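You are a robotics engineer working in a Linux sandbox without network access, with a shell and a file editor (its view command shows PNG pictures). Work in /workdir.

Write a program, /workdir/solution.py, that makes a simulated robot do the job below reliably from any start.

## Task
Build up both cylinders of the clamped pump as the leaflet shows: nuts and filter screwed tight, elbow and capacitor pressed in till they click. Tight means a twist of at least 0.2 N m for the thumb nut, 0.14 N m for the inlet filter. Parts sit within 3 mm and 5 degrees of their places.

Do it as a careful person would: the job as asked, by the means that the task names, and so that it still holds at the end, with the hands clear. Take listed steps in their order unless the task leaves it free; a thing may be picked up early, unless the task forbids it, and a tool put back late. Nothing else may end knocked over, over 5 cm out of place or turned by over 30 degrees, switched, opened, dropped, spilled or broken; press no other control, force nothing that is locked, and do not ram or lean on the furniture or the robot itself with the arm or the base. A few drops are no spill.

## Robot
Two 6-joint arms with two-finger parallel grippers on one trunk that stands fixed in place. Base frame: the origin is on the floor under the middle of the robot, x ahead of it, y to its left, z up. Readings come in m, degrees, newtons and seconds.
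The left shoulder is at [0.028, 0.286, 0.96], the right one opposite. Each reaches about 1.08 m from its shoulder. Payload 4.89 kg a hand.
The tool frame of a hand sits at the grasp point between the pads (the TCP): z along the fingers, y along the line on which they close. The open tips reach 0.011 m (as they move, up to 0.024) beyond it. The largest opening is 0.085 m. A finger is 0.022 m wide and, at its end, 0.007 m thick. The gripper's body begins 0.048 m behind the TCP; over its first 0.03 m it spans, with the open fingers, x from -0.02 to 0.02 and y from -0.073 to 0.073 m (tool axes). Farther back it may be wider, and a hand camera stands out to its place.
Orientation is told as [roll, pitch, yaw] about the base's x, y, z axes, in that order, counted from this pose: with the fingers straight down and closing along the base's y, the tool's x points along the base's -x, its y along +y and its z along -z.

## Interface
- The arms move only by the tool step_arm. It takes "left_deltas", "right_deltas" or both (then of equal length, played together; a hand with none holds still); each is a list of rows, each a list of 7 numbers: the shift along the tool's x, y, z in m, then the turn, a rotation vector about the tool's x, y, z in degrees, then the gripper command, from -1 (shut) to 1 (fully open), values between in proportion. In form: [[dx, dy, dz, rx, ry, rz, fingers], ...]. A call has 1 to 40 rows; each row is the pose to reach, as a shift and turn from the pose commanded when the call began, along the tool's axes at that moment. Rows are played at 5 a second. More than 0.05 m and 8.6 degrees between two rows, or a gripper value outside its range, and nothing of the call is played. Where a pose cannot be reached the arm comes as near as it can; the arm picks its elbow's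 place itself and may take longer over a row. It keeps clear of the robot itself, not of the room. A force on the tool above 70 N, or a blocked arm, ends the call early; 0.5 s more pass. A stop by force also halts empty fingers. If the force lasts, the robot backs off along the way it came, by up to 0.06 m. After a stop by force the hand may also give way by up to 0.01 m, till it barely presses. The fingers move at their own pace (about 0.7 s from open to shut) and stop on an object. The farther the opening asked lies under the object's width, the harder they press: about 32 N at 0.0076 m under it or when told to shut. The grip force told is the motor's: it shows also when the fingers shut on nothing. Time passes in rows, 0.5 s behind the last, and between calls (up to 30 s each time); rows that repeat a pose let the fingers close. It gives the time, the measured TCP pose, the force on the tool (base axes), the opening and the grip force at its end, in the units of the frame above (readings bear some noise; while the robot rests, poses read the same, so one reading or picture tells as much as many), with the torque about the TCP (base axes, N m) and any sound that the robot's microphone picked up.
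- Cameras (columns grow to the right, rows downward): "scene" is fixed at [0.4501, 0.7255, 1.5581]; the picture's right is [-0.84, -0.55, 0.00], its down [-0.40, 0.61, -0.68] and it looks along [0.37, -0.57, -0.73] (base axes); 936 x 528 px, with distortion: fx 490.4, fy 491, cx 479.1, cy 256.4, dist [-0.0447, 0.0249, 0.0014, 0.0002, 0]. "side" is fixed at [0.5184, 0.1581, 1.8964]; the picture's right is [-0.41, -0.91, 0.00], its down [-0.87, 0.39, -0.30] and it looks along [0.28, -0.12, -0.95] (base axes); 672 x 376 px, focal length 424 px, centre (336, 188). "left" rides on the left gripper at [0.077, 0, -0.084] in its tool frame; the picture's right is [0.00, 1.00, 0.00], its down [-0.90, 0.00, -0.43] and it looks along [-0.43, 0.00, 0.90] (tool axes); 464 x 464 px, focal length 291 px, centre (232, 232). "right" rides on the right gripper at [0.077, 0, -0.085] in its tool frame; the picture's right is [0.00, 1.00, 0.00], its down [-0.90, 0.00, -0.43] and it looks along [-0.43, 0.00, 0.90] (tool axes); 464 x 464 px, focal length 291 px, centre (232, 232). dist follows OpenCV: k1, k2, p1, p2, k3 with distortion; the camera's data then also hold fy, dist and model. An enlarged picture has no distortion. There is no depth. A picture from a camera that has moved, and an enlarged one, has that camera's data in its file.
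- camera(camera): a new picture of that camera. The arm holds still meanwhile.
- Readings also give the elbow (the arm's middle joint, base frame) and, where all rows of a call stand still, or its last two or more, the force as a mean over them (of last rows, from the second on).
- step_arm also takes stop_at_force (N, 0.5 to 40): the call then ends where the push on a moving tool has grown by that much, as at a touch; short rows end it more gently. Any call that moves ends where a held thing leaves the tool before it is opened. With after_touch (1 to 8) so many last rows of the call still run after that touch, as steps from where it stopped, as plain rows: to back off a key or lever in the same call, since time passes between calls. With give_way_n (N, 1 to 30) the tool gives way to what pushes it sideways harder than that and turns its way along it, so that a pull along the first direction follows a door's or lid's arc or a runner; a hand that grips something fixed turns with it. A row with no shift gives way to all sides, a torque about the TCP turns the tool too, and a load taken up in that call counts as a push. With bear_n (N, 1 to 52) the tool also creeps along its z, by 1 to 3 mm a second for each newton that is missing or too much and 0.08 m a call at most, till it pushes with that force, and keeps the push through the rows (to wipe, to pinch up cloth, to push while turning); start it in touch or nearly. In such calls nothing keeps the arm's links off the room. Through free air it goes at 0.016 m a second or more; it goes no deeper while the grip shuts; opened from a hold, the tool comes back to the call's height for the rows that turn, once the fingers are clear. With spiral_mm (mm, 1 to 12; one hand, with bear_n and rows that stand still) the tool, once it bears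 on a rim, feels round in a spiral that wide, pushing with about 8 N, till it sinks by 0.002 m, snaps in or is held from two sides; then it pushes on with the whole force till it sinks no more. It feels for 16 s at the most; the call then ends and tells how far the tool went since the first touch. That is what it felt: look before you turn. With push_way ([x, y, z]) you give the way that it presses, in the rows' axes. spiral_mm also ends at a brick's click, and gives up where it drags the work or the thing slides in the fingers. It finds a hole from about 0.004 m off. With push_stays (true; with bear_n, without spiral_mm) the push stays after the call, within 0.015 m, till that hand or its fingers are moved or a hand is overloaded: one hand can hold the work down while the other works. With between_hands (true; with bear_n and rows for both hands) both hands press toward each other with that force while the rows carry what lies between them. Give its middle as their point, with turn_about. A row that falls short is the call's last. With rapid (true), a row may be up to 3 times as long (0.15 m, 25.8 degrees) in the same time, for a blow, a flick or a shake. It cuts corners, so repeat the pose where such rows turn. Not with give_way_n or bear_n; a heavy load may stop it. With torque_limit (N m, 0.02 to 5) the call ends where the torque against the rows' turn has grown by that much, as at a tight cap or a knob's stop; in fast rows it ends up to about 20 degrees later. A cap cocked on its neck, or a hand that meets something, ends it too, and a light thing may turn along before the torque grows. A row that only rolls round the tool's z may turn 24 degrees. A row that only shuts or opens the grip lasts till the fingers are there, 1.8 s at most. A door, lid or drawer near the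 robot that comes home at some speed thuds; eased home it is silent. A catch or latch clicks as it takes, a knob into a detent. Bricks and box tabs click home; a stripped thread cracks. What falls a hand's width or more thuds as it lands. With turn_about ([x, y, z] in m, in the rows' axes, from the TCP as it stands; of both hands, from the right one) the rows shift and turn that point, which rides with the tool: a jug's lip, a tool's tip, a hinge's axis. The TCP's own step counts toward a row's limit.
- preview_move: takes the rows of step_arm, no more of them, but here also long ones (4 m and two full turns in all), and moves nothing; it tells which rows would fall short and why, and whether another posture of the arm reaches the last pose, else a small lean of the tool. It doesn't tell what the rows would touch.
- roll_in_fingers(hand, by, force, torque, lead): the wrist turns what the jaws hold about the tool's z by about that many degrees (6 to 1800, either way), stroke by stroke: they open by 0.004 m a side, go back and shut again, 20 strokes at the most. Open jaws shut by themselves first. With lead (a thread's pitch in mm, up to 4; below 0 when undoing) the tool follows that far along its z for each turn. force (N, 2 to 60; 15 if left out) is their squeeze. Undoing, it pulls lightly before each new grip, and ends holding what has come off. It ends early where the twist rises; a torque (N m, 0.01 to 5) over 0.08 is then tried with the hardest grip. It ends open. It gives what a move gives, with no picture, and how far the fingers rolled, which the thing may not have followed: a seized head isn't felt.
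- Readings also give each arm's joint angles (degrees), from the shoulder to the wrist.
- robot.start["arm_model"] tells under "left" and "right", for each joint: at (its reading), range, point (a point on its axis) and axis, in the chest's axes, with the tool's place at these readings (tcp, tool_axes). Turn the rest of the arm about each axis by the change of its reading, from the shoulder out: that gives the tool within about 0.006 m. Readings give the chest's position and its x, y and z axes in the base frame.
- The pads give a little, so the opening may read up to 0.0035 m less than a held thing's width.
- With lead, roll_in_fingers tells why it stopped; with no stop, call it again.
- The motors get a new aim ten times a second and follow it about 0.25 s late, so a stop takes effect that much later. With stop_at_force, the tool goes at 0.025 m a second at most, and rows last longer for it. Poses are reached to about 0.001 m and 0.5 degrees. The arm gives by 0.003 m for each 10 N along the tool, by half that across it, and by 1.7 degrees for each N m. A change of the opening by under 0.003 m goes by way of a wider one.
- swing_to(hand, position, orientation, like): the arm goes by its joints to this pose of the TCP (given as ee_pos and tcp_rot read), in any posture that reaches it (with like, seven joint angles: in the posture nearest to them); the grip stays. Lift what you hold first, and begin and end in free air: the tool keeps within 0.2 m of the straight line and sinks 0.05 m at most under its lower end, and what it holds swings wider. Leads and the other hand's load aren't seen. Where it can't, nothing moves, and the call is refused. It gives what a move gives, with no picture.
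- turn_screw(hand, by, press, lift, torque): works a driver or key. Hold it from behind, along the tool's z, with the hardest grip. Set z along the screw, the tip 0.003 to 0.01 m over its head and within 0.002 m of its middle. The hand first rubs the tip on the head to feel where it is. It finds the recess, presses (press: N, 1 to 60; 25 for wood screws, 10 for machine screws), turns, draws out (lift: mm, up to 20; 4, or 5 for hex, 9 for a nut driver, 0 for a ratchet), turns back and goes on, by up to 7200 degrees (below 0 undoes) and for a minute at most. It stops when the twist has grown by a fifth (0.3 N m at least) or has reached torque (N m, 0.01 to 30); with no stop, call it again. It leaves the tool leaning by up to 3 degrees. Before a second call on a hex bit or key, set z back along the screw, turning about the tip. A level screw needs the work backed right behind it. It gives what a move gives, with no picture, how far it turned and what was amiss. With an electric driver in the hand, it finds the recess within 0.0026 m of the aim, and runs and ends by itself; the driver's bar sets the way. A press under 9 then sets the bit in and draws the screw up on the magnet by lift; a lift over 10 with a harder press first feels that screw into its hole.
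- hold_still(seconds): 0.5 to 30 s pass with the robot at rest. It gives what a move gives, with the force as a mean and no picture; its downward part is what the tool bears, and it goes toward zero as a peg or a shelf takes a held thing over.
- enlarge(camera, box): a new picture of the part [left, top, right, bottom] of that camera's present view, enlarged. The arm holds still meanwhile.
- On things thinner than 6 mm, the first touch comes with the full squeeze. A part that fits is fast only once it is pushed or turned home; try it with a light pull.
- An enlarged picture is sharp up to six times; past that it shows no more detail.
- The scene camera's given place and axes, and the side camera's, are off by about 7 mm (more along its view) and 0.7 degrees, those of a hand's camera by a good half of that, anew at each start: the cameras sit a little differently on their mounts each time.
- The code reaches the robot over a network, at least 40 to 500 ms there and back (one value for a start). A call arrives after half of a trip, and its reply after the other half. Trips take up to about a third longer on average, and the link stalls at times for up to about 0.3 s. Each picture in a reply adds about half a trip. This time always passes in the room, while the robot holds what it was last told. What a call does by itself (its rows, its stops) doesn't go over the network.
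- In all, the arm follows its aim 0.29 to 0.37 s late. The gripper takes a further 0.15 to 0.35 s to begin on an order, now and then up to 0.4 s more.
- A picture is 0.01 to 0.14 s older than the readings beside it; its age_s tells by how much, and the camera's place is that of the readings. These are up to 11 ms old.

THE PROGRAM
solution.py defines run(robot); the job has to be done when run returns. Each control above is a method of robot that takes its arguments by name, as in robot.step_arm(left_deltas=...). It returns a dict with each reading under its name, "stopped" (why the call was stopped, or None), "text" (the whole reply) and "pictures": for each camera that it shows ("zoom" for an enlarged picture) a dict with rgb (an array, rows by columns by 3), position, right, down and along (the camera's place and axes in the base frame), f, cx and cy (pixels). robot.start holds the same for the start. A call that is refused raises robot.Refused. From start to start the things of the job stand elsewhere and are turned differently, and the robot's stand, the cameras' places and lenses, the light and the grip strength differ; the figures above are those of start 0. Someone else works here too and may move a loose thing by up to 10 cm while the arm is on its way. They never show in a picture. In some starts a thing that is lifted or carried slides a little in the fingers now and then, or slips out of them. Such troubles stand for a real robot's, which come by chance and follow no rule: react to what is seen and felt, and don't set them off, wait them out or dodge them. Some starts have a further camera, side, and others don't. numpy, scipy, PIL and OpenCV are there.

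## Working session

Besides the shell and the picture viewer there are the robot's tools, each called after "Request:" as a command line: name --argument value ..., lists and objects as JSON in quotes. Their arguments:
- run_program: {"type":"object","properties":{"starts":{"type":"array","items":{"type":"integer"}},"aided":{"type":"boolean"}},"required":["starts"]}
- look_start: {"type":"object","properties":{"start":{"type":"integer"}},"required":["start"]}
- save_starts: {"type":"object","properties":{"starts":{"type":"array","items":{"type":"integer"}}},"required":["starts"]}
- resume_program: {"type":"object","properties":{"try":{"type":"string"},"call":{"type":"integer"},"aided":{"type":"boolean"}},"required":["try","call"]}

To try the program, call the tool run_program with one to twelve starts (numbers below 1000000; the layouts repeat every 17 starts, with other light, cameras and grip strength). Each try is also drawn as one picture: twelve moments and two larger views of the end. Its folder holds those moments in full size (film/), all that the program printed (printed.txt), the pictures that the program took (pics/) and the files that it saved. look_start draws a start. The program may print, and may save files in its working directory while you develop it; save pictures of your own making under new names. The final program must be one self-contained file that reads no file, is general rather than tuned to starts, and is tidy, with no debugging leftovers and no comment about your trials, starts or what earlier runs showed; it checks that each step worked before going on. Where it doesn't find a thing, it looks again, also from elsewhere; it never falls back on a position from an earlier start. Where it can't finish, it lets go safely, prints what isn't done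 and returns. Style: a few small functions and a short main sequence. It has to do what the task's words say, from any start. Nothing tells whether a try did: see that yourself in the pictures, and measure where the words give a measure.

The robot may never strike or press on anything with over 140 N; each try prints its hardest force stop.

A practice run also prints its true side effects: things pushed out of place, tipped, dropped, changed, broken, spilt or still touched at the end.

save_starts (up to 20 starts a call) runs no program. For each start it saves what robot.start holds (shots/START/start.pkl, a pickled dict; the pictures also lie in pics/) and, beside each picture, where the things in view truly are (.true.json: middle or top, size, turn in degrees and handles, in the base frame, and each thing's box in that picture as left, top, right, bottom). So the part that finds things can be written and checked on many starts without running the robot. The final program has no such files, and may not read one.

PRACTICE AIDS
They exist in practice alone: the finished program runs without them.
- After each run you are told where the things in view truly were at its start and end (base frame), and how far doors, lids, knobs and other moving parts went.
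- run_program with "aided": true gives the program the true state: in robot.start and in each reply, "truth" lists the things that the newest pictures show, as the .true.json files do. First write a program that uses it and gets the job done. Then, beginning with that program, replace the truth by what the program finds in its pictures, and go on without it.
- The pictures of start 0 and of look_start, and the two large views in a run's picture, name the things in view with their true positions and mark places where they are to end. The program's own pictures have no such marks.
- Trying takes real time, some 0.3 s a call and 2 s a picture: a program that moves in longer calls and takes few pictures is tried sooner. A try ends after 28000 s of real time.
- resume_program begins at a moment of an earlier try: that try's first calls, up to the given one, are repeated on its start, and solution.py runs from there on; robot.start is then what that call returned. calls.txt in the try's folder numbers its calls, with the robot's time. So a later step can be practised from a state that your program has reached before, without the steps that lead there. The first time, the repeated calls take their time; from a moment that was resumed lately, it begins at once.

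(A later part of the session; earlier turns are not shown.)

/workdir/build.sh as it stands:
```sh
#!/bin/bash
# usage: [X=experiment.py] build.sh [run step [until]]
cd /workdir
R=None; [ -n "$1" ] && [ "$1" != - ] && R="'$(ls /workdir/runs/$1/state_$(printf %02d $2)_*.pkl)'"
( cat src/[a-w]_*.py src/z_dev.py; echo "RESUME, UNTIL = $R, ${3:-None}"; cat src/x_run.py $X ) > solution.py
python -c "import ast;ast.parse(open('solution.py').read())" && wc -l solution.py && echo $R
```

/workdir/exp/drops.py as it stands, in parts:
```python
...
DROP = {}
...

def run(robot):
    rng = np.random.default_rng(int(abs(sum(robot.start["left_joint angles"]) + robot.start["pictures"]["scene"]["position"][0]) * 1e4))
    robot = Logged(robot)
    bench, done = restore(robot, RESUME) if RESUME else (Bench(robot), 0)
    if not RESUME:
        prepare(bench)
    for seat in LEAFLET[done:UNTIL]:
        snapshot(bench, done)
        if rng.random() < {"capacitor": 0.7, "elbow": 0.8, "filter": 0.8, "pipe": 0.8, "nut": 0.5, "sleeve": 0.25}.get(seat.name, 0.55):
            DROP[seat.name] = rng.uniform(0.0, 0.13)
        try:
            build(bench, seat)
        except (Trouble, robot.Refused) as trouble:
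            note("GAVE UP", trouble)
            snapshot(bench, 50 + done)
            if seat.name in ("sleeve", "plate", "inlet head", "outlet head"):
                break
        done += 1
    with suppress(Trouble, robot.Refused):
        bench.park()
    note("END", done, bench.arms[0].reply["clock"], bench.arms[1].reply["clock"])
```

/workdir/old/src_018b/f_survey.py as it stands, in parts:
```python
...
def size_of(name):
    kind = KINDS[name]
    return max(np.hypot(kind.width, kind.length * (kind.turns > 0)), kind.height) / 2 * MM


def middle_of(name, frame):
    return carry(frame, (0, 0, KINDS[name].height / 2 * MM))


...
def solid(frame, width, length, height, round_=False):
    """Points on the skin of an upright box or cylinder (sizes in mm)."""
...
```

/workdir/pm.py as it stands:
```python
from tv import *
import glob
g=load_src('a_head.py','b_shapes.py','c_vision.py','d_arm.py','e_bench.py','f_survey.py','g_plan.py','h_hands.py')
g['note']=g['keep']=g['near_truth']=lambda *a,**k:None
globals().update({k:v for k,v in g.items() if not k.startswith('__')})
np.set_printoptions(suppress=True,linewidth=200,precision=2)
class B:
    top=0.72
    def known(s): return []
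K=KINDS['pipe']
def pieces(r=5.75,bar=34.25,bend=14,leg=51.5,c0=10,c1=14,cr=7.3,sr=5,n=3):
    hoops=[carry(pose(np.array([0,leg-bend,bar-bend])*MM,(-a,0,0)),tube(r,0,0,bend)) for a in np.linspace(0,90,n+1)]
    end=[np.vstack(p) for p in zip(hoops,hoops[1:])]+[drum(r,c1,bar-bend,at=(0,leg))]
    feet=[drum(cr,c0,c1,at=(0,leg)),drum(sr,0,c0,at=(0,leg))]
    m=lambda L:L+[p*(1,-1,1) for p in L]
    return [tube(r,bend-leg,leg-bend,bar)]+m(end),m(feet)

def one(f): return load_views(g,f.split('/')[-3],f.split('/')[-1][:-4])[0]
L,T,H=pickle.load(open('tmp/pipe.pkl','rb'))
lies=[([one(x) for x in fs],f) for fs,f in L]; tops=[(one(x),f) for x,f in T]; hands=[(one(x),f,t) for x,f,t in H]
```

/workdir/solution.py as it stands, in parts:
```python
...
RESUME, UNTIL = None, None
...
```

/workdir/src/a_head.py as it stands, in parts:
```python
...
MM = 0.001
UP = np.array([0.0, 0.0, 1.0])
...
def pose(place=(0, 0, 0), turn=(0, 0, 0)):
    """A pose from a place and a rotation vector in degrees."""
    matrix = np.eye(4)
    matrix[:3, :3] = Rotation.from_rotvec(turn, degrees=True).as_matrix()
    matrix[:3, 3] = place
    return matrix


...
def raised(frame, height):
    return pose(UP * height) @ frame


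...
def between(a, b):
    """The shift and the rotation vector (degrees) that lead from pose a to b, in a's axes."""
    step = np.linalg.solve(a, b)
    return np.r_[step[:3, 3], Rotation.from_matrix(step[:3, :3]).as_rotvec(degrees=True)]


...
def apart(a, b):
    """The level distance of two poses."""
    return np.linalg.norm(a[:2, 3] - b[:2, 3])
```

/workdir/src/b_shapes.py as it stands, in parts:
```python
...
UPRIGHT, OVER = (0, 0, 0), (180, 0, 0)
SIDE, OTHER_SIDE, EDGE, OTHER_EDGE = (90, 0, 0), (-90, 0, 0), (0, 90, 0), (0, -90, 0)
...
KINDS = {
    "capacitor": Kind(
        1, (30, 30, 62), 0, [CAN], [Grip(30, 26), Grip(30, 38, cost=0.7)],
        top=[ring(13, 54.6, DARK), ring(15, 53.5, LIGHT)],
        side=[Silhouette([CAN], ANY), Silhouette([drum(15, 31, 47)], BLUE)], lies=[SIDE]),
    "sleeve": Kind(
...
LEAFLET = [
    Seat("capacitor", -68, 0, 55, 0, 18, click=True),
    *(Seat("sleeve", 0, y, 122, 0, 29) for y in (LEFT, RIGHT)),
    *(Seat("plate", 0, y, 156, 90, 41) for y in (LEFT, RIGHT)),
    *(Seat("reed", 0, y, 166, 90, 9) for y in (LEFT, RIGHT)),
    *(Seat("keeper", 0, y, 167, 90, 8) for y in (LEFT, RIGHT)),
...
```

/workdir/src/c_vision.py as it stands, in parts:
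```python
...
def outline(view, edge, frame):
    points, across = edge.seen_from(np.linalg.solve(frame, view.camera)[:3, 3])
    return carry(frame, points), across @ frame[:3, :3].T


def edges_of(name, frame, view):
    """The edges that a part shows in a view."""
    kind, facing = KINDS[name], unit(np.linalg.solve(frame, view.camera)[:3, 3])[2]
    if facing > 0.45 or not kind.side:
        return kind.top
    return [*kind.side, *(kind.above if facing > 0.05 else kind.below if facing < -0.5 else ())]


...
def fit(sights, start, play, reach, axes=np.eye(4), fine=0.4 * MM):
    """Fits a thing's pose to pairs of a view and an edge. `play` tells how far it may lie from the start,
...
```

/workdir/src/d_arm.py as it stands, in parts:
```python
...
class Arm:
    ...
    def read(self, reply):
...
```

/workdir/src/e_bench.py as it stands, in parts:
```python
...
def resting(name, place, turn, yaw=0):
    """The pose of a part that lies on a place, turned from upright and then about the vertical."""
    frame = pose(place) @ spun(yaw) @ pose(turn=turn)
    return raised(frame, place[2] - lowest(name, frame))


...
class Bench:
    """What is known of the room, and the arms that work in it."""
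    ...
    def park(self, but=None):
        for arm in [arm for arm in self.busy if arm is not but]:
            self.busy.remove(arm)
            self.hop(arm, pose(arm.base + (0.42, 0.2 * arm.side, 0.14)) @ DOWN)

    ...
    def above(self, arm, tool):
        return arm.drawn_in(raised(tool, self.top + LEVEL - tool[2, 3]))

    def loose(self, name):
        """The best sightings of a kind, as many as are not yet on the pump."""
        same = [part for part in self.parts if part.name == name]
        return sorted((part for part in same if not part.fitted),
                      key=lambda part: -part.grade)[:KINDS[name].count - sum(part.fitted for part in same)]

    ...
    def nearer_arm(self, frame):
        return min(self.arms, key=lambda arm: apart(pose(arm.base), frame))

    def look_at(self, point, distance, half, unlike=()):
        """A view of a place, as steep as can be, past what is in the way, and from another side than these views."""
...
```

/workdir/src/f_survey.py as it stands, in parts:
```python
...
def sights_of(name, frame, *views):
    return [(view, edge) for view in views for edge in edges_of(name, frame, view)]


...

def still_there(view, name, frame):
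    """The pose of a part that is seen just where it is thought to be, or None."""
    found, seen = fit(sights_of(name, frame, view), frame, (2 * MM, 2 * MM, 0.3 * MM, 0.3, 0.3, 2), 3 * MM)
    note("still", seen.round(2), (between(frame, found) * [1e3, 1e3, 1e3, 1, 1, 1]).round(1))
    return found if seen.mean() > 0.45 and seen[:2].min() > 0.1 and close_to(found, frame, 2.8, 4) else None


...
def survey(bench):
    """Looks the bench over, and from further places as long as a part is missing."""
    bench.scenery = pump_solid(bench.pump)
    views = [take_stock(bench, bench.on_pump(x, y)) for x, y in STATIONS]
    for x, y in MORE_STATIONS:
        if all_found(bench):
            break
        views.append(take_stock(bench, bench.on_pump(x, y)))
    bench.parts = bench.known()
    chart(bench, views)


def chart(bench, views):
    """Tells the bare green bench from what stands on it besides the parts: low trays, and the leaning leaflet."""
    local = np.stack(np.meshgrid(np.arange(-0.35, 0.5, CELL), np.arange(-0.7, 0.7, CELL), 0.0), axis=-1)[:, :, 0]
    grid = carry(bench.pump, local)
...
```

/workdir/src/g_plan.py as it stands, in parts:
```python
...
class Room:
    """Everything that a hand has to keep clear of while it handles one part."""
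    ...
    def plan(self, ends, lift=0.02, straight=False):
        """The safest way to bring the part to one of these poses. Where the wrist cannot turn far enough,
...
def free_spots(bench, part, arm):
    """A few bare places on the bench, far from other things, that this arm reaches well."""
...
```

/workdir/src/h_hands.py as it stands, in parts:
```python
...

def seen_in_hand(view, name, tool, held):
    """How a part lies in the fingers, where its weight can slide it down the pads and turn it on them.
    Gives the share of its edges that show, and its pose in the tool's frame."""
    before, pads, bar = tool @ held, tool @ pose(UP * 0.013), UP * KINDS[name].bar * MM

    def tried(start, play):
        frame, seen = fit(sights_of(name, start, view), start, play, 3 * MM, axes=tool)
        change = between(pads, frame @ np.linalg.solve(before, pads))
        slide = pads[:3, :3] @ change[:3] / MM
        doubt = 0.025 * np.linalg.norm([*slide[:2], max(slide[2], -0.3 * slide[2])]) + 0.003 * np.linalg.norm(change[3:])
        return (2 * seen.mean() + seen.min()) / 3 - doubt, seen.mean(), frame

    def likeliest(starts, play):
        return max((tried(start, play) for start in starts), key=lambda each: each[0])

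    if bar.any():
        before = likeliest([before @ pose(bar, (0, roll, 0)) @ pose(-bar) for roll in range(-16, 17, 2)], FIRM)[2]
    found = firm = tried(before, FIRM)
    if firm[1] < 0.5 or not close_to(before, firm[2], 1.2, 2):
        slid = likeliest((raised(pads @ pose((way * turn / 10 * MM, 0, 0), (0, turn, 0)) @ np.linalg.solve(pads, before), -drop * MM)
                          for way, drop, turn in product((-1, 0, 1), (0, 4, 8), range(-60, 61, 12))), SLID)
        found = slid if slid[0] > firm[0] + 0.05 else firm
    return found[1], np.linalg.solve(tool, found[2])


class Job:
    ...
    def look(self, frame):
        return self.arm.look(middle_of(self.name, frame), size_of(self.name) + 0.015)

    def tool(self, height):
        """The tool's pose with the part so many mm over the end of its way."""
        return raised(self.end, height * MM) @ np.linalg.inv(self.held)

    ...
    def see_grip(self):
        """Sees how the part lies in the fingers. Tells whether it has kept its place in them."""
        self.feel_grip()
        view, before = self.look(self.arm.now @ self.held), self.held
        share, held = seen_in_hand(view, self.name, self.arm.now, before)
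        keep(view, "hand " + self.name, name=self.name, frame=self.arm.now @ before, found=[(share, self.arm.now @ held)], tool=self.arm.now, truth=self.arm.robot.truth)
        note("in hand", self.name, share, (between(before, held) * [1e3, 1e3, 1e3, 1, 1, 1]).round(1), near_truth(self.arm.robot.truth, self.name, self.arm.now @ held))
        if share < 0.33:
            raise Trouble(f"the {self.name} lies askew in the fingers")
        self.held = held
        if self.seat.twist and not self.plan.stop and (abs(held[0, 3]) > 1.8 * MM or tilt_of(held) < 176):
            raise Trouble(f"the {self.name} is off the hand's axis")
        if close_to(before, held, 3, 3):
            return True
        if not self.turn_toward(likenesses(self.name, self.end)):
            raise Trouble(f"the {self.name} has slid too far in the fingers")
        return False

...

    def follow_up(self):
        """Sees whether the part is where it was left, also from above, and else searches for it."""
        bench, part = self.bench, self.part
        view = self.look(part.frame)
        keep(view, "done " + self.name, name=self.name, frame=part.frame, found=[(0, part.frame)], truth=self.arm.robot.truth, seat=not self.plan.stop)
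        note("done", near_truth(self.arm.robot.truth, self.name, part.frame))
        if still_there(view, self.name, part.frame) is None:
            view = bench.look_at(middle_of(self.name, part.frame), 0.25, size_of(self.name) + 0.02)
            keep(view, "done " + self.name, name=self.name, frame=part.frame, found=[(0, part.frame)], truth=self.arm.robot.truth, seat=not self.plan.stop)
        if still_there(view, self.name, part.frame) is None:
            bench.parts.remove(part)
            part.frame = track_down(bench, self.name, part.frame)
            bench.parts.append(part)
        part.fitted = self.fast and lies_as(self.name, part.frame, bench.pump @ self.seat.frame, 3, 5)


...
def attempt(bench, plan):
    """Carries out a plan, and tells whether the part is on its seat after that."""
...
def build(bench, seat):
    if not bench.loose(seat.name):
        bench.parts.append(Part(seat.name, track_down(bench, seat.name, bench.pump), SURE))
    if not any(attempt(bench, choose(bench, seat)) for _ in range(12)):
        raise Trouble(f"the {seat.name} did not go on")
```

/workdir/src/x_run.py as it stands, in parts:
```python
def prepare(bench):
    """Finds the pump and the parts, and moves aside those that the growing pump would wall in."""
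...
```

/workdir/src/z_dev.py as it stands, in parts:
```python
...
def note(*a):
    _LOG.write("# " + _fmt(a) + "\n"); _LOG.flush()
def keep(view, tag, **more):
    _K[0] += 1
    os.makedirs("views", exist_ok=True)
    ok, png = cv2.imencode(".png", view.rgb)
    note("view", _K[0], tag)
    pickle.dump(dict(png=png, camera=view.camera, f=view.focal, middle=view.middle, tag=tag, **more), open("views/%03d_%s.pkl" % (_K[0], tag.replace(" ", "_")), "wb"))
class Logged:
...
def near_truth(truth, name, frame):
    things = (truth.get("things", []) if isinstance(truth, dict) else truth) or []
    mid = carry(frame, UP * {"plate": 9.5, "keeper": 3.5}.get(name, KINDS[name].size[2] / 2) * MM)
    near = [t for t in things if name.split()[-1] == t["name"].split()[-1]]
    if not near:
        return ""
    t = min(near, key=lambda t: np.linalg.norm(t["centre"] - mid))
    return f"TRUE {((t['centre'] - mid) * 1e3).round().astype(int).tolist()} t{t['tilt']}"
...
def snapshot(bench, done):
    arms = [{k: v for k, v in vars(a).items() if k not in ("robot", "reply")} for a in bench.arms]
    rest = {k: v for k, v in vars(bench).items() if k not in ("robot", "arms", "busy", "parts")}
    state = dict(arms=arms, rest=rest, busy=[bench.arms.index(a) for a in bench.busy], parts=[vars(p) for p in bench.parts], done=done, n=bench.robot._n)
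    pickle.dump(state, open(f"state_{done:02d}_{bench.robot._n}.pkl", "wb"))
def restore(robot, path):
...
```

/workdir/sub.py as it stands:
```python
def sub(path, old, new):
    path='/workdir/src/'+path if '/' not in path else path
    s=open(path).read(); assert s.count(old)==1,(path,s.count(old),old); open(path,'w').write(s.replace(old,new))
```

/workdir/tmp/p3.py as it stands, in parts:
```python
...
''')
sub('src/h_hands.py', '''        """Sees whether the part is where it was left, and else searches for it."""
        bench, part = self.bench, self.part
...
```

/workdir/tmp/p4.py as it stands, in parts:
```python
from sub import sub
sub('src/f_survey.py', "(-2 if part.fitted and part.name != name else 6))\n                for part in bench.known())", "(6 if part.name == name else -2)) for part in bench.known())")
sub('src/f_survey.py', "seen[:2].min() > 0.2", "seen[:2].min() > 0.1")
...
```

View /workdir/tmp/v.png

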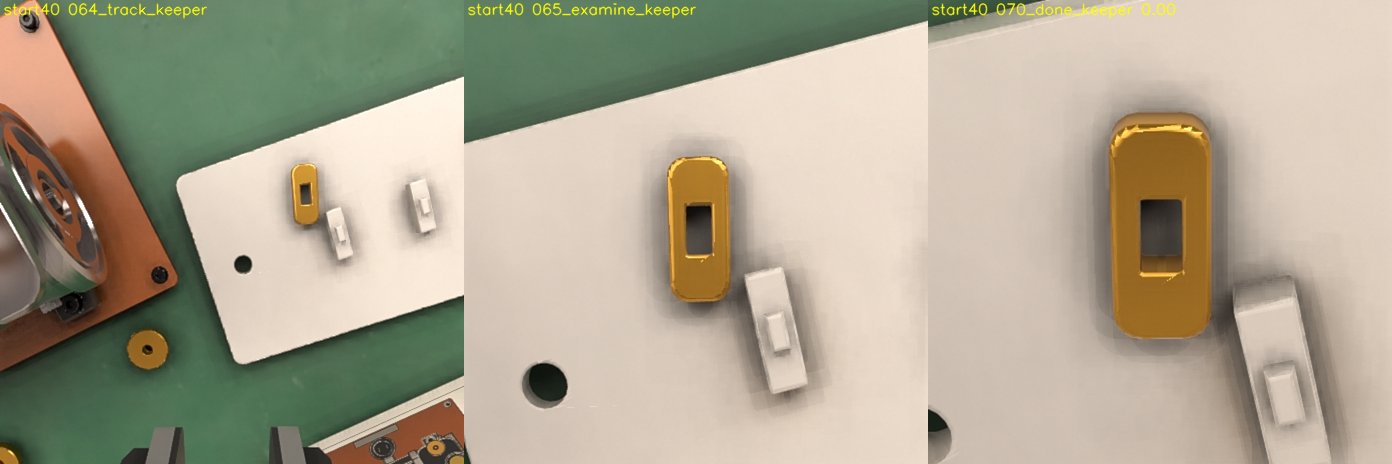

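```bash
cd /workdir; cat > tmp/p5.py <<'EOF'
from sub import sub
sub('src/h_hands.py', '''def seen_in_hand(view, name, tool, held):''', '''def seen_in_hand(view, name, tool, held, width):''')
sub('src/h_hands.py', '''    def tried(start, play):
        frame, seen = fit(sights_of(name, start, view), start, play, 3 * MM, axes=tool)
''', '''    def tried(start, play):
        between_pads = [(view, edge) for edge in edges_of(name, start, view)
                        if abs((outline(view, edge, start)[0] - tool[:3, 3]) @ tool[:3, 1]).min() < width / 2]
        frame, seen = fit(between_pads, start, play, 3 * MM, axes=tool)
''')
sub('src/h_hands.py', "seen_in_hand(view, self.name, self.arm.now, before)", "seen_in_hand(view, self.name, self.arm.now, before, self.plan.hold.width)")
sub('src/h_hands.py', '''    def follow_up(self):
        """Sees whether the part is where it was left, also from above, and else searches for it."""
        bench, part = self.bench, self.part
        view = self.look(part.frame)
        keep(view, "done " + self.name, name=self.name, frame=part.frame, found=[(0, part.frame)], truth=self.arm.robot.truth, seat=not self.plan.stop)
        note("done", near_truth(self.arm.robot.truth, self.name, part.frame))
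        if still_there(view, self.name, part.frame) is None:
            view = bench.look_at(middle_of(self.name, part.frame), 0.25, size_of(self.name) + 0.02)
            keep(view, "done " + self.name, name=self.name, frame=part.frame, found=[(0, part.frame)], truth=self.arm.robot.truth, seat=not self.plan.stop)
        if still_there(view, self.name, part.frame) is None:
''', '''    def in_place(self):
        """Whether the part is seen where it was left, from where the hand is or else from above.
        After a grip that did not work, it has to show plainly."""
        frame, least = self.part.frame, 0.75 if self.part.failed else 0.45
        view = self.look(frame)
        keep(view, "done " + self.name, name=self.name, frame=frame, found=[(0, frame)], truth=self.arm.robot.truth, seat=not self.plan.stop)
        note("done", near_truth(self.arm.robot.truth, self.name, frame))
        if still_there(view, self.name, frame, least) is not None:
            return True
        view = self.bench.look_at(middle_of(self.name, frame), 0.25, size_of(self.name) + 0.02)
        keep(view, "done " + self.name, name=self.name, frame=frame, found=[(0, frame)], truth=self.arm.robot.truth, seat=not self.plan.stop)
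        return still_there(view, self.name, frame, least) is not None

    def follow_up(self):
        """Searches for the part if it is not where it was left, and notes whether it is fitted."""
        bench, part = self.bench, self.part
        if not self.in_place():
''')
sub('src/f_survey.py', "def still_there(view, name, frame):", "def still_there(view, name, frame, least=0.45):")
sub('src/f_survey.py', "seen.mean() > 0.45 and", "seen.mean() > least and")
sub('src/f_survey.py', '''    bench.parts = bench.known()
    chart(bench, views)
''', '''    bench.parts = bench.known()
    chart(bench, views)
    for part in bench.parts:
        (width, length, _), perch = KINDS[part.name].size, KINDS[part.name].perch
        if perch:
            bench.scenery = np.vstack([bench.scenery, solid(raised(part.frame, -perch * MM), width - 5, length - 6, perch + 6)])
''')
EOF
PYTHONPATH=. python tmp/p5.py; cat > t48.py <<'EOF'
from pm import *
for f in sorted(glob.glob('runs/0[23]*/views/*hand_elbow*'))[-60:]:
    v=one(f); i=v.info
    if 'tool' not in i: continue
    held=np.linalg.solve(i['tool'],i['frame']); w=0.028 if abs(held[1,1])>0.7 else 0.016
    if w<0.02: continue
    s,h=seen_in_hand(v,'elbow',i['tool'],held,w)
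    print(f[5:16],f[-19:-15],'old %.2f'%i['found'][0][0],(between(i['frame'],i['found'][0][1])*[1e3,1e3,1e3,1,1,1]).round(1),'new %.2f'%s,(between(held,h)*[1e3,1e3,1e3,1,1,1]).round(1))
EOF
OMP_NUM_THREADS=1 python t48.py
```

```text
029_start25 /281 old 0.55 [-8.5  0.3 -0.5 -0.  -1.4  0. ] new 0.67 [-0.4  0.3  0.6 -0.  -0.  -0. ]
029_start25 /282 old 0.50 [-0.3  0.   0.4 -0.  -0.1  0. ] new 0.63 [ 0.2  0.  -0.3 -0.  -0.1  0. ]
029_start25 /283 old 0.51 [-0. -0. -0. -0. -0.  0.] new 0.63 [-0.  -0.  -0.  -0.  -0.1  0. ]
029_start25 /284 old 0.51 [ 0. -0. -0. -0. -0.  0.] new 0.63 [-0.  -0.  -0.  -0.  -0.1  0. ]
029_start25 /294 old 0.61 [-0.1 -0.4 -0.1  0.1 -0.4  0. ] new 0.78 [-0.2  0.3 -0.2 -0.1 -0.3  0. ]
029_start25 /295 old 0.57 [ 0. -0.  0.  0.  0. -0.] new 0.60 [-0.4 -0.  -0.3  0.  -0.2  0. ]
029_start31 /023 old 0.41 [ 1.2 -0.1  0.3 -0.   0.1 -0. ] new 0.60 [ 1.1  0.   0.4 -0.   0.1  0. ]
029_start31 /024 old 0.49 [-4.5 -0.4  2.   0.1  5.9  0. ] new 0.73 [ 0.1 -0.4 -0.6  0.1  4.4  0. ]
029_start31 /025 old 0.49 [ 0.  -0.1  0.   0.   0.1  0. ] new 0.75 [ 0.  -0.1  0.   0.   0.2  0. ]
030_start46 /043 old 0.48 [-8.6  0.1  0.7 -0.1 -0.5 -0. ] new 0.70 [-0.1  0.  -0.1 -0.  -0.1  0. ]
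030_start46 /044 old 0.49 [ 0. -0.  0. -0.  0. -0.] new 0.65 [ 0.  -0.1  0.   0.  -0.   0. ]
030_start46 /148 old 0.60 [-11.1  -0.3  -0.6   0.1   7.5  -0. ] new 0.55 [-0.2 -0.1  0.2 -0.  -0.   0. ]
030_start46 /149 old 0.57 [ 0.  -0.  -0.   0.  -0.1  0. ] new 0.79 [ 0.1  0.  -0.   0.  -0.1  0. ]
030_start46 /150 old 0.54 [-18.1   0.1  16.4   0.1  37.3  -0.1] new 0.72 [-9.2 -0.1  3.1  0.  22.5 -0. ]
030_start46 /151 old 0.53 [-0.  -0.   0.   0.1 -0.  -0. ] new 0.66 [-0.  -0.1  0.   0.  -0.   0. ]
030_start46 /179 old 0.56 [-8.3 -0.4 -0.7  0.1  0.8  0. ] new 0.55 [-0.  -0.4  0.   0.  -0.1 -0. ]
030_start46 /190 old 0.47 [-0.1 -0.3 -0.1  0.1 -0.1  0.1] new 0.80 [-0.1 -0.3 -0.1  0.1 -0.2  0. ]
030_start46 /191 old 0.57 [ 0.  -0.6  0.   0.1 -0.1  0. ] new 0.74 [ 0.1 -0.1  0.1  0.  -0.2  0. ]
030_start48 /023 old 0.32 [ 0.4 -0.1  0.1 -0.   0.2  0. ] new 0.61 [ 0.4 -0.1  0.1 -0.   0.2  0. ]
030_start48 /116 old 0.45 [ 0.1 -0.1  0.1  0.1  0.4 -0.1] new 0.67 [ 0.1 -0.   0.1  0.   0.3  0. ]
030_start48 /117 old 0.46 [ 0.1 -0.   0.   0.1  0.4 -0. ] new 0.66 [0.  0.  0.  0.  0.3 0. ]
```

```bash
cd /workdir; python - <<'EOF'
s=open('exp/drops.py').read()
s=s[:s.index('def run(robot):')]+'''def lay(bench, seat, turns):
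    """Puts a part into an odd attitude, and hides its twin."""
    part = min(bench.loose(seat.name), key=lambda part: apart(part.frame, pose(bench.nearer_arm(part.frame).base)))
    for turn in turns:
        spots = list(free_spots(bench, part, bench.nearer_arm(part.frame)))
        plan = Room(bench, part).plan([resting(part.name, spot, turn, yaw) for spot in spots for yaw in range(0, 360, 30)])
        note("DROP lay", seat.name, turn)
        if not plan.part:
            return
        attempt(bench, replace(plan, seat=seat, stop=True))


LAYS = {"plate": [[SIDE, OVER]], "elbow": [[EDGE], [OTHER_EDGE], [SIDE], [EDGE, OVER]], "filter": [[SIDE], [SIDE, OVER]], "sleeve": [[SIDE]], "keeper": [[EDGE]]}


def run(robot):
    rng = np.random.default_rng(int(abs(sum(robot.start["left_joint angles"]) + robot.start["pictures"]["scene"]["position"][0]) * 1e4))
    robot = Logged(robot)
    bench, done = restore(robot, RESUME) if RESUME else (Bench(robot), 0)
    if not RESUME:
        prepare(bench)
    for done, seat in list(enumerate(LEAFLET))[done:UNTIL]:
        if done in (14, 15, 16) or robot._n > 1150:
            continue
        snapshot(bench, done)
        try:
            if rng.random() < {4: 0.45, 17: 0.6, 18: 0.4, 2: 0.15, 8: 0.15}.get(done, 0):
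                ways = LAYS[seat.name]
                lay(bench, seat, ways[rng.integers(len(ways))])
            elif rng.random() < {"capacitor": 0.15, "elbow": 0.9, "filter": 0.8, "pipe": 0.6, "nut": 0.7, "sleeve": 0.1, "plate": 0.15}.get(seat.name, 0.35):
                DROP[seat.name] = rng.uniform(0.0, 0.11)
            build(bench, seat)
        except (Trouble, robot.Refused) as trouble:
            note("GAVE UP", trouble)
            snapshot(bench, 50 + done)
            if seat.name in ("sleeve", "plate", "inlet head", "outlet head"):
                break
    with suppress(Trouble, robot.Refused):
        bench.park()
    note("END", done, bench.arms[0].reply["clock"], bench.arms[1].reply["clock"])
'''
open('exp/drops2.py','w').write(s)
EOF
X=exp/drops2.py ./build.sh -
```

```text
1879 solution.py
None
```

Request:
run_program --starts '[51,52,53,54,55,58,61,67]' --aided true

```text
start 51: the program ran to its end; ended at 3069 s after 994 calls; force stops 0; side effects: none; picture: runs/031_start51/film.png
truly, at the start (base frame, m): short sleeve middle [0.718, 0.278, 0.737], turned 160.0 degrees; ported valve plate middle [0.621, 0.337, 0.73], turned 6.0 degrees; valve reed middle [0.874, 0.313, 0.742], turned -82.0 degrees; reed keeper middle [0.881, 0.266, 0.744], turned -82.0 degrees; head gasket middle [0.863, 0.384, 0.742], turned -82.0 degrees; inlet head middle [0.674, 0.474, 0.733], turned -38.0 degrees; short sleeve middle [0.896, -0.046, 0.737], turned -1.0 degrees; ported valve plate middle [0.702, -0.238, 0.73], turned -103.0 degrees; valve reed middle [0.889, -0.286, 0.742], turned -92.0 degrees; reed keeper middle [0.89, -0.238, 0.744], turned -92.0 degrees; head gasket middle [0.886, -0.358, 0.742], turned -92.0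 degrees; outlet head middle [0.76, -0.449, 0.733], turned 22.0 degrees; cross pipe middle [1.065, -0.234, 0.74], turned -114.0 degrees; thumb nut middle [0.68, 0.192, 0.726], turned 63.0 degrees; thumb nut middle [0.905, 0.092, 0.726], turned -86.0 degrees; thumb nut middle [0.62, 0.007, 0.726], turned -75.0 degrees
truly, at the end (base frame, m): short sleeve middle [0.791, -0.066, 0.859], turned -118.0 degrees; ported valve plate middle [0.79, -0.066, 0.886], turned 90.0 degrees; valve reed middle [0.8, 0.05, 0.887], turned 94.0 degrees; reed keeper middle [0.79, 0.066, 0.889], turned 90.0 degrees; head gasket middle [0.816, 0.051, 0.884], turned -83.0 degrees; inlet head middle [0.797, 0.386, 0.76], turned 8.0 degrees; short sleeve middle [0.79, 0.066, 0.859], turned 15.0 degrees; ported valve plate middle [0.79, 0.066, 0.886], turned -90.0 degrees; valve reed middle [0.889, -0.286, 0.742], turned -92.0 degrees; reed keeper middle [0.789, -0.066, 0.889], turned -90.0 degrees; head gasket middle [0.789, 0.066, 0.888], turned -89.0 degrees; outlet head middle [0.76, -0.449, 0.733], turned 22.0 degrees; cross pipe middle [1.065, -0.234, 0.74], turned -114.0 degrees; thumb nut middle [0.68, 0.192, 0.726], turned 63.0 degrees; thumb nut middle [0.905, 0.092, 0.726], turned -86.0 degrees; thumb nut middle [0.62, 0.007, 0.726], turned -75.0 degrees
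trying again: the fingers have no hold on the sleeve
trying again: the hand met something on its way to the sleeve
trying again: the fingers have no hold on the reed
trying again: the hand met something on its way to the reed
trying again: the hand met something on its way to the reed
trying again: the hand met something on its way to the reed
trying again: the hand met something on its way to the reed
trying again: the hand met something on its way to the reed
trying again: the hand met something on its way to the reed
trying again: the hand met something on its way to the reed
trying again: the hand met something on its way to the reed
trying again: the hand met something on its way to the reed
trying again: the hand met something on its way to the reed
trying again: the hand met something on its way to the reed
trying again: the hand met something on its way to the reed
trying again: the hand met something on its way to the reed
trying again: the hand met something on its way to the reed
trying again: the hand met something on its way to the reed
trying again: the hand met something on its way to the reed
trying again: the hand met something on its way to the reed
trying again: the hand met something on its way to the reed
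trying again: the hand met something on its way to the reed
trying again: the hand met something on its way to the reed
trying again: the hand met something on its way to the reed
trying again: the hand met something on its way to the reed
trying again: the hand met something on its way to the reed
trying again: the fingers have no hold on the keeper
trying again: the fingers have no hold on the gasket
trying again: the fingers have no hold on the inlet head

start 52: the program ran to its end; ended at 3144 s after 1186 calls; force stops 0; side effects: none; picture: runs/031_start52/film.png
truly, at the start (base frame, m): short sleeve middle [0.947, 0.301, 0.737], turned 165.0 degrees; ported valve plate middle [0.647, 0.641, 0.73], turned 139.0 degrees; valve reed middle [0.852, 0.602, 0.742], turned -89.0 degrees; reed keeper middle [0.853, 0.554, 0.744], turned -89.0 degrees; head gasket middle [0.85, 0.674, 0.742], turned -89.0 degrees; inlet head middle [0.596, 0.476, 0.733], turned -65.0 degrees; short sleeve middle [0.919, 0.199, 0.737], turned -174.0 degrees; ported valve plate middle [0.678, 0.089, 0.73], turned -69.0 degrees; valve reed middle [0.838, 0.009, 0.742], turned -91.0 degrees; reed keeper middle [0.839, 0.057, 0.744], turned -91.0 degrees; head gasket middle [0.837, -0.062, 0.742], turned -91.0 degrees; outlet head middle [0.63, -0.136, 0.733], turned 180.0 degrees; cross pipe middle [0.647, 0.202, 0.74], turned -39.0 degrees; thumb nut middle [0.738, 0.691, 0.726], turned 11.0 degrees; thumb nut middle [0.549, 0.375, 0.726], turned -154.0 degrees; thumb nut middle [0.688, 0.513, 0.726], turned 132.0 degrees
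truly, at the end (base frame, m): short sleeve middle [0.74, 0.366, 0.859], turned 165.0 degrees; ported valve plate middle [0.74, 0.365, 0.886], turned 90.0 degrees; valve reed middle [0.77, 0.434, 0.721], turned -89.0 degrees; reed keeper middle [0.741, 0.366, 0.891], turned 90.0 degrees; head gasket middle [0.739, 0.365, 0.887], turned 90.0 degrees; inlet head middle [0.596, 0.476, 0.733], turned -65.0 degrees; short sleeve middle [0.74, 0.234, 0.859], turned -174.0 degrees; ported valve plate middle [0.573, 0.697, 0.73], turned 125.0 degrees; valve reed middle [0.74, 0.366, 0.887], turned -90.0 degrees; reed keeper middle [0.738, 0.233, 0.874], turned 90.0 degrees; head gasket middle [0.749, 0.153, 0.732], turned -79.0 degrees; outlet head middle [0.63, -0.136, 0.733], turned 180.0 degrees; cross pipe middle [0.648, 0.202, 0.74], turned -40.0 degrees; thumb nut middle [0.738, 0.691, 0.726], turned 11.0 degrees; thumb nut middle [0.549, 0.375, 0.726], turned -154.0 degrees; thumb nut middle [0.688, 0.513, 0.726], turned 132.0 degrees
trying again: the fingers have no hold on the capacitor
trying again: the hand met something on its way to the capacitor
trying again: the fingers have no hold on the reed
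trying again: the fingers have no hold on the keeper
trying again: the fingers have no hold on the keeper
trying again: the hand met something on its way to the keeper
trying again: the hand met something on its way to the keeper
trying again: the fingers have no hold on the keeper
trying again: the hand met something on its way to the keeper
trying again: the fingers have no hold on the keeper
trying again: the hand met something on its way to the keeper
trying again: the fingers have no hold on the keeper
trying again: the hand met something on its way to the keeper
trying again: the fingers have no hold on the gasket
trying again: the fingers have no hold on the gasket

start 53: the program ran to its end; ended at 3022 s after 639 calls; force stops 0; side effects: top plate1 on the floor; picture: runs/031_start53/film.png
truly, at the start (base frame, m): short sleeve middle [0.755, -0.006, 0.737], turned -122.0 degrees; ported valve plate middle [0.637, -0.034, 0.73], turned -85.0 degrees; valve reed middle [0.881, 0.05, 0.742], turned -86.0 degrees; reed keeper middle [0.884, 0.002, 0.744], turned -86.0 degrees; head gasket middle [0.876, 0.122, 0.742], turned -86.0 degrees; inlet head middle [0.663, 0.141, 0.733], turned -98.0 degrees; short sleeve middle [0.671, -0.448, 0.737], turned 40.0 degrees; ported valve plate middle [0.659, -0.579, 0.73], turned 29.0 degrees; valve reed middle [0.865, -0.549, 0.742], turned -86.0 degrees; reed keeper middle [0.862, -0.501, 0.744], turned -86.0 degrees; head gasket middle [0.871, -0.62, 0.742], turned -86.0 degrees; outlet head middle [0.725, -0.693, 0.733], turned -123.0 degrees; cross pipe middle [0.92, -0.172, 0.74], turned 65.0 degrees; thumb nut middle [0.655, -0.118, 0.726], turned 106.0 degrees; thumb nut middle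 [0.644, -0.327, 0.726], turned -95.0 degrees; thumb nut middle [0.962, -0.294, 0.726], turned 4.0 degrees
truly, at the end (base frame, m): short sleeve middle [0.79, -0.185, 0.859], turned -135.0 degrees; ported valve plate middle [0.706, 0.084, 0.734], turned -117.0 degrees; valve reed middle [0.881, 0.05, 0.742], turned -86.0 degrees; reed keeper middle [0.884, 0.002, 0.744], turned -86.0 degrees; head gasket middle [0.876, 0.122, 0.742], turned -86.0 degrees; inlet head middle [0.663, 0.141, 0.733], turned -98.0 degrees; short sleeve middle [0.79, -0.316, 0.859], turned 66.0 degrees; ported valve plate middle [0.062, -0.363, 0.01], turned -163.0 degrees; valve reed middle [0.865, -0.549, 0.742], turned -86.0 degrees; reed keeper middle [0.862, -0.501, 0.744], turned -86.0 degrees; head gasket middle [0.871, -0.62, 0.742], turned -86.0 degrees; outlet head middle [0.725, -0.693, 0.733], turned -123.0 degrees; cross pipe middle [0.92, -0.172, 0.74], turned 65.0 degrees; thumb nut middle [0.655, -0.118, 0.726], turned 106.0 degrees; thumb nut middle [0.644, -0.327, 0.726], turned -95.0 degrees; thumb nut middle [0.962, -0.294, 0.726], turned 4.0 degrees
trying again: the fingers have no hold on the capacitor
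trying again: the sleeve is no longer under the hand
trying again: the fingers have no hold on the plate
trying again: the right arm did not arrive (stopped in row 10 (right hand): the held thing left the tool; the commanded pose is now the measured one)

start 54: the program ran to its end; ended at 2065 s after 785 calls; force stops 0; side effects: none; picture: runs/031_start54/film.png
truly, at the start (base frame, m): short sleeve middle [0.64, -0.093, 0.737], turned -121.0 degrees; ported valve plate middle [0.814, 0.451, 0.73], turned 50.0 degrees; valve reed middle [0.854, 0.226, 0.742], turned -85.0 degrees; reed keeper middle [0.858, 0.178, 0.744], turned -85.0 degrees; head gasket middle [0.848, 0.298, 0.742], turned -85.0 degrees; inlet head middle [0.693, 0.426, 0.733], turned -63.0 degrees; short sleeve middle [0.99, -0.132, 0.737], turned 173.0 degrees; ported valve plate middle [0.741, -0.28, 0.73], turned -156.0 degrees; valve reed middle [0.875, -0.338, 0.742], turned -90.0 degrees; reed keeper middle [0.875, -0.29, 0.744], turned -90.0 degrees; head gasket middle [0.875, -0.41, 0.742], turned -90.0 degrees; outlet head middle [0.69, -0.451, 0.733], turned -39.0 degrees; cross pipe middle [1.048, -0.414, 0.74], turned -117.0 degrees; thumb nut middle [0.649, 0.047, 0.726], turned 131.0 degrees; thumb nut middle [0.628, 0.263, 0.726], turned -155.0 degrees; thumb nut middle [0.646, -0.359, 0.726], turned -105.0 degrees
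truly, at the end (base frame, m): short sleeve middle [0.79, 0.015, 0.859], turned -121.0 degrees; ported valve plate middle [0.79, -0.116, 0.886], turned 90.0 degrees; valve reed middle [0.791, 0.016, 0.887], turned -90.0 degrees; reed keeper middle [0.791, 0.016, 0.891], turned -90.0 degrees; head gasket middle [0.791, 0.016, 0.887], turned -90.0 degrees; inlet head middle [0.791, 0.015, 0.901], turned -90.0 degrees; short sleeve middle [0.79, -0.116, 0.859], turned 173.0 degrees; ported valve plate middle [0.791, 0.016, 0.886], turned -90.0 degrees; valve reed middle [0.79, -0.116, 0.887], turned -90.0 degrees; reed keeper middle [1.034, -0.017, 0.727], turned -103.0 degrees; head gasket middle [0.79, -0.116, 0.887], turned -90.0 degrees; outlet head middle [0.79, -0.116, 0.901], turned -90.0 degrees; cross pipe middle [0.791, -0.052, 0.92], turned -90.0 degrees; thumb nut middle [0.824, 0.015, 0.916], turned 91.0 degrees; thumb nut middle [0.628, 0.263, 0.726], turned -155.0 degrees; thumb nut middle [0.646, -0.359, 0.726], turned -105.0 degrees
trying again: the plate is no longer under the hand
trying again: the fingers have no hold on the keeper
trying again: the fingers have no hold on the nut
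trying again: the fingers have no hold on the filter

start 55: the program ran to its end; ended at 5098 s after 1334 calls; force stops 0; side effects: none; picture: runs/031_start55/film.png
truly, at the start (base frame, m): short sleeve middle [0.631, 0.079, 0.737], turned -151.0 degrees; ported valve plate middle [0.716, 0.173, 0.73], turned 73.0 degrees; valve reed middle [0.894, 0.245, 0.742], turned -88.0 degrees; reed keeper middle [0.896, 0.197, 0.744], turned -88.0 degrees; head gasket middle [0.891, 0.317, 0.742], turned -88.0 degrees; inlet head middle [0.681, 0.426, 0.733], turned 29.0 degrees; short sleeve middle [0.724, -0.242, 0.737], turned -119.0 degrees; ported valve plate middle [0.658, -0.349, 0.73], turned -177.0 degrees; valve reed middle [0.875, -0.338, 0.742], turned -90.0 degrees; reed keeper middle [0.875, -0.29, 0.744], turned -90.0 degrees; head gasket middle [0.875, -0.41, 0.742], turned -90.0 degrees; outlet head middle [0.679, -0.489, 0.733], turned 14.0 degrees; cross pipe middle [1.035, -0.227, 0.74], turned 89.0 degrees; thumb nut middle [0.751, 0.307, 0.726], turned -63.0 degrees; thumb nut middle [0.667, -0.072, 0.726], turned 161.0 degrees; thumb nut middle [0.64, -0.009, 0.726], turned 31.0 degrees
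truly, at the end (base frame, m): short sleeve middle [0.791, 0.016, 0.859], turned -168.0 degrees; ported valve plate middle [0.791, -0.115, 0.886], turned 90.0 degrees; valve reed middle [0.791, -0.115, 0.887], turned -90.0 degrees; reed keeper middle [0.79, 0.015, 0.891], turned -90.0 degrees; head gasket middle [0.789, -0.116, 0.887], turned -90.0 degrees; inlet head middle [0.79, 0.015, 0.901], turned -90.0 degrees; short sleeve middle [0.791, -0.115, 0.859], turned -104.0 degrees; ported valve plate middle [0.79, 0.015, 0.886], turned -90.0 degrees; valve reed middle [0.79, 0.015, 0.887], turned -90.0 degrees; reed keeper middle [0.791, -0.115, 0.891], turned -90.0 degrees; head gasket middle [0.791, 0.016, 0.887], turned -90.0 degrees; outlet head middle [0.791, -0.116, 0.901], turned -90.0 degrees; cross pipe middle [1.035, -0.227, 0.74], turned 89.0 degrees; thumb nut middle [0.751, 0.307, 0.726], turned -63.0 degrees; thumb nut middle [0.63, 0.298, 0.726], turned -164.0 degrees; thumb nut middle [0.824, 0.016, 0.916], turned 50.0 degrees
trying again: the capacitor did not come up with the hand
trying again: the sleeve is no longer under the hand
trying again: the fingers have no hold on the plate
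trying again: the plate lies askew in the fingers
trying again: the fingers have no hold on the outlet head
trying again: the right arm did not arrive (stopped in row 20 (right hand): the held thing left the tool; the commanded pose is now the measured one)
trying again: the fingers have no hold on the nut
trying again: the fingers have no hold on the elbow
trying again: the filter did not come up with the hand

start 58: the program ran to its end; ended at 1834 s after 754 calls; force stops 0; side effects: none; picture: runs/031_start58/film.png
truly, at the start (base frame, m): short sleeve middle [0.901, 0.154, 0.737], turned -66.0 degrees; ported valve plate middle [0.673, 0.558, 0.73], turned -176.0 degrees; valve reed middle [0.887, 0.439, 0.742], turned -94.0 degrees; reed keeper middle [0.883, 0.392, 0.744], turned -94.0 degrees; head gasket middle [0.892, 0.511, 0.742], turned -94.0 degrees; inlet head middle [0.725, 0.346, 0.733], turned 97.0 degrees; short sleeve middle [0.605, -0.064, 0.737], turned 70.0 degrees; ported valve plate middle [0.723, -0.137, 0.73], turned 29.0 degrees; valve reed middle [0.858, -0.192, 0.742], turned -93.0 degrees; reed keeper middle [0.861, -0.144, 0.744], turned -93.0 degrees; head gasket middle [0.854, -0.264, 0.742], turned -93.0 degrees; outlet head middle [0.667, -0.268, 0.733], turned -170.0 degrees; cross pipe middle [0.963, 0.043, 0.74], turned -156.0 degrees; thumb nut middle [0.617, 0.237, 0.726], turned 95.0 degrees; thumb nut middle [0.619, 0.386, 0.726], turned 27.0 degrees; thumb nut middle [0.624, 0.021, 0.726], turned -23.0 degrees
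truly, at the end (base frame, m): short sleeve middle [0.79, 0.215, 0.859], turned 84.0 degrees; ported valve plate middle [0.79, 0.083, 0.886], turned -90.0 degrees; valve reed middle [0.791, 0.216, 0.887], turned -90.0 degrees; reed keeper middle [0.79, 0.216, 0.891], turned -90.0 degrees; head gasket middle [0.791, 0.215, 0.887], turned -90.0 degrees; inlet head middle [0.791, 0.215, 0.901], turned -90.0 degrees; short sleeve middle [0.79, 0.084, 0.859], turned 84.0 degrees; ported valve plate middle [0.791, 0.216, 0.886], turned 90.0 degrees; valve reed middle [0.791, 0.084, 0.887], turned -90.0 degrees; reed keeper middle [0.79, 0.083, 0.891], turned -90.0 degrees; head gasket middle [0.79, 0.084, 0.887], turned 90.0 degrees; outlet head middle [0.79, 0.084, 0.901], turned -90.0 degrees; cross pipe middle [0.791, 0.149, 0.92], turned -90.0 degrees; thumb nut middle [0.824, 0.215, 0.916], turned -18.0 degrees; thumb nut middle [0.619, 0.386, 0.726], turned 27.0 degrees; thumb nut middle [0.624, 0.021, 0.726], turned -23.0 degrees
trying again: the fingers have no hold on the gasket
trying again: the fingers have no hold on the nut

start 61: the program ran to its end; ended at 1249 s after 434 calls; force stops 0; side effects: top sleeve1 on the floor; picture: runs/031_start61/film.png
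truly, at the start (base frame, m): short sleeve middle [0.646, 0.18, 0.737], turned -10.0 degrees; ported valve plate middle [0.733, 0.239, 0.73], turned -166.0 degrees; valve reed middle [0.873, 0.227, 0.742], turned -90.0 degrees; reed keeper middle [0.873, 0.179, 0.744], turned -90.0 degrees; head gasket middle [0.873, 0.299, 0.742], turned -90.0 degrees; inlet head middle [0.713, 0.422, 0.733], turned -103.0 degrees; short sleeve middle [0.638, -0.293, 0.737], turned 161.0 degrees; ported valve plate middle [0.736, -0.273, 0.73], turned -102.0 degrees; valve reed middle [0.869, -0.393, 0.742], turned -90.0 degrees; reed keeper middle [0.869, -0.345, 0.744], turned -90.0 degrees; head gasket middle [0.869, -0.465, 0.742], turned -90.0 degrees; outlet head middle [0.632, -0.453, 0.733], turned 179.0 degrees; cross pipe middle [1.093, -0.345, 0.74], turned 157.0 degrees; thumb nut middle [0.654, 0.07, 0.726], turned 66.0 degrees; thumb nut middle [0.612, 0.281, 0.726], turned 170.0 degrees; thumb nut middle [0.956, -0.006, 0.726], turned -135.0 degrees
truly, at the end (base frame, m): short sleeve middle [0.79, 0.015, 0.859], turned -25.0 degrees; ported valve plate middle [0.733, 0.239, 0.73], turned -166.0 degrees; valve reed middle [0.873, 0.227, 0.742], turned -90.0 degrees; reed keeper middle [0.873, 0.179, 0.744], turned -90.0 degrees; head gasket middle [0.873, 0.299, 0.742], turned -90.0 degrees; inlet head middle [0.713, 0.422, 0.733], turned -103.0 degrees; short sleeve middle [-7.362, 7.892, 0.025], turned -53.0 degrees; ported valve plate middle [0.736, -0.273, 0.73], turned -102.0 degrees; valve reed middle [0.869, -0.393, 0.742], turned -90.0 degrees; reed keeper middle [0.869, -0.345, 0.744], turned -90.0 degrees; head gasket middle [0.869, -0.465, 0.742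], turned -90.0 degrees; outlet head middle [0.632, -0.453, 0.733], turned 179.0 degrees; cross pipe middle [1.093, -0.345, 0.74], turned 157.0 degrees; thumb nut middle [0.654, 0.07, 0.726], turned 66.0 degrees; thumb nut middle [0.612, 0.281, 0.726], turned 170.0 degrees; thumb nut middle [0.956, -0.006, 0.726], turned -135.0 degrees
trying again: the fingers have no hold on the sleeve

start 67: the program ran to its end; ended at 3063 s after 895 calls; force stops 0; side effects: none; picture: runs/031_start67/film.png
truly, at the start (base frame, m): short sleeve middle [0.669, 0.115, 0.737], turned 29.0 degrees; ported valve plate middle [0.667, 0.019, 0.73], turned 178.0 degrees; valve reed middle [0.851, 0.111, 0.742], turned -87.0 degrees; reed keeper middle [0.854, 0.063, 0.744], turned -87.0 degrees; head gasket middle [0.848, 0.183, 0.742], turned -87.0 degrees; inlet head middle [0.605, 0.209, 0.733], turned 105.0 degrees; short sleeve middle [1.069, -0.398, 0.737], turned 86.0 degrees; ported valve plate middle [0.657, -0.678, 0.73], turned 53.0 degrees; valve reed middle [0.817, -0.481, 0.742], turned -90.0 degrees; reed keeper middle [0.817, -0.433, 0.744], turned -90.0 degrees; head gasket middle [0.817, -0.553, 0.742], turned -90.0 degrees; outlet head middle [0.647, -0.51, 0.733], turned -169.0 degrees; cross pipe middle [0.932, -0.264, 0.74], turned -119.0 degrees; thumb nut middle [0.69, 0.245, 0.726], turned 20.0 degrees; thumb nut middle [0.818, -0.093, 0.726], turned -25.0 degrees; thumb nut middle [0.71, -0.407, 0.726], turned 105.0 degrees
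truly, at the end (base frame, m): short sleeve middle [0.74, -0.135, 0.859], turned 14.0 degrees; ported valve plate middle [0.74, -0.134, 0.886], turned 91.0 degrees; valve reed middle [0.74, -0.266, 0.887], turned -90.0 degrees; reed keeper middle [0.741, -0.266, 0.891], turned 90.0 degrees; head gasket middle [0.741, -0.265, 0.887], turned -90.0 degrees; inlet head middle [0.74, -0.134, 0.902], turned -89.0 degrees; short sleeve middle [0.741, -0.265, 0.859], turned 85.0 degrees; ported valve plate middle [0.74, -0.266, 0.886], turned 90.0 degrees; valve reed middle [0.741, -0.134, 0.887], turned -89.0 degrees; reed keeper middle [0.741, -0.134, 0.891], turned -89.0 degrees; head gasket middle [0.74, -0.134, 0.888], turned -89.0 degrees; outlet head middle [0.74, -0.266, 0.901], turned -90.0 degrees; cross pipe middle [0.741, -0.2, 0.92], turned 90.0 degrees; thumb nut middle [0.69, 0.245, 0.726], turned 20.0 degrees; thumb nut middle [0.813, -0.689, 0.726], turned -41.0 degrees; thumb nut middle [0.71, -0.41, 0.726], turned 109.0 degrees
trying again: the fingers have no hold on the plate
trying again: the fingers have no hold on the keeper
trying again: the fingers have no hold on the outlet head
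trying again: the outlet head is not where it was
trying again: the fingers have no hold on the pipe
```

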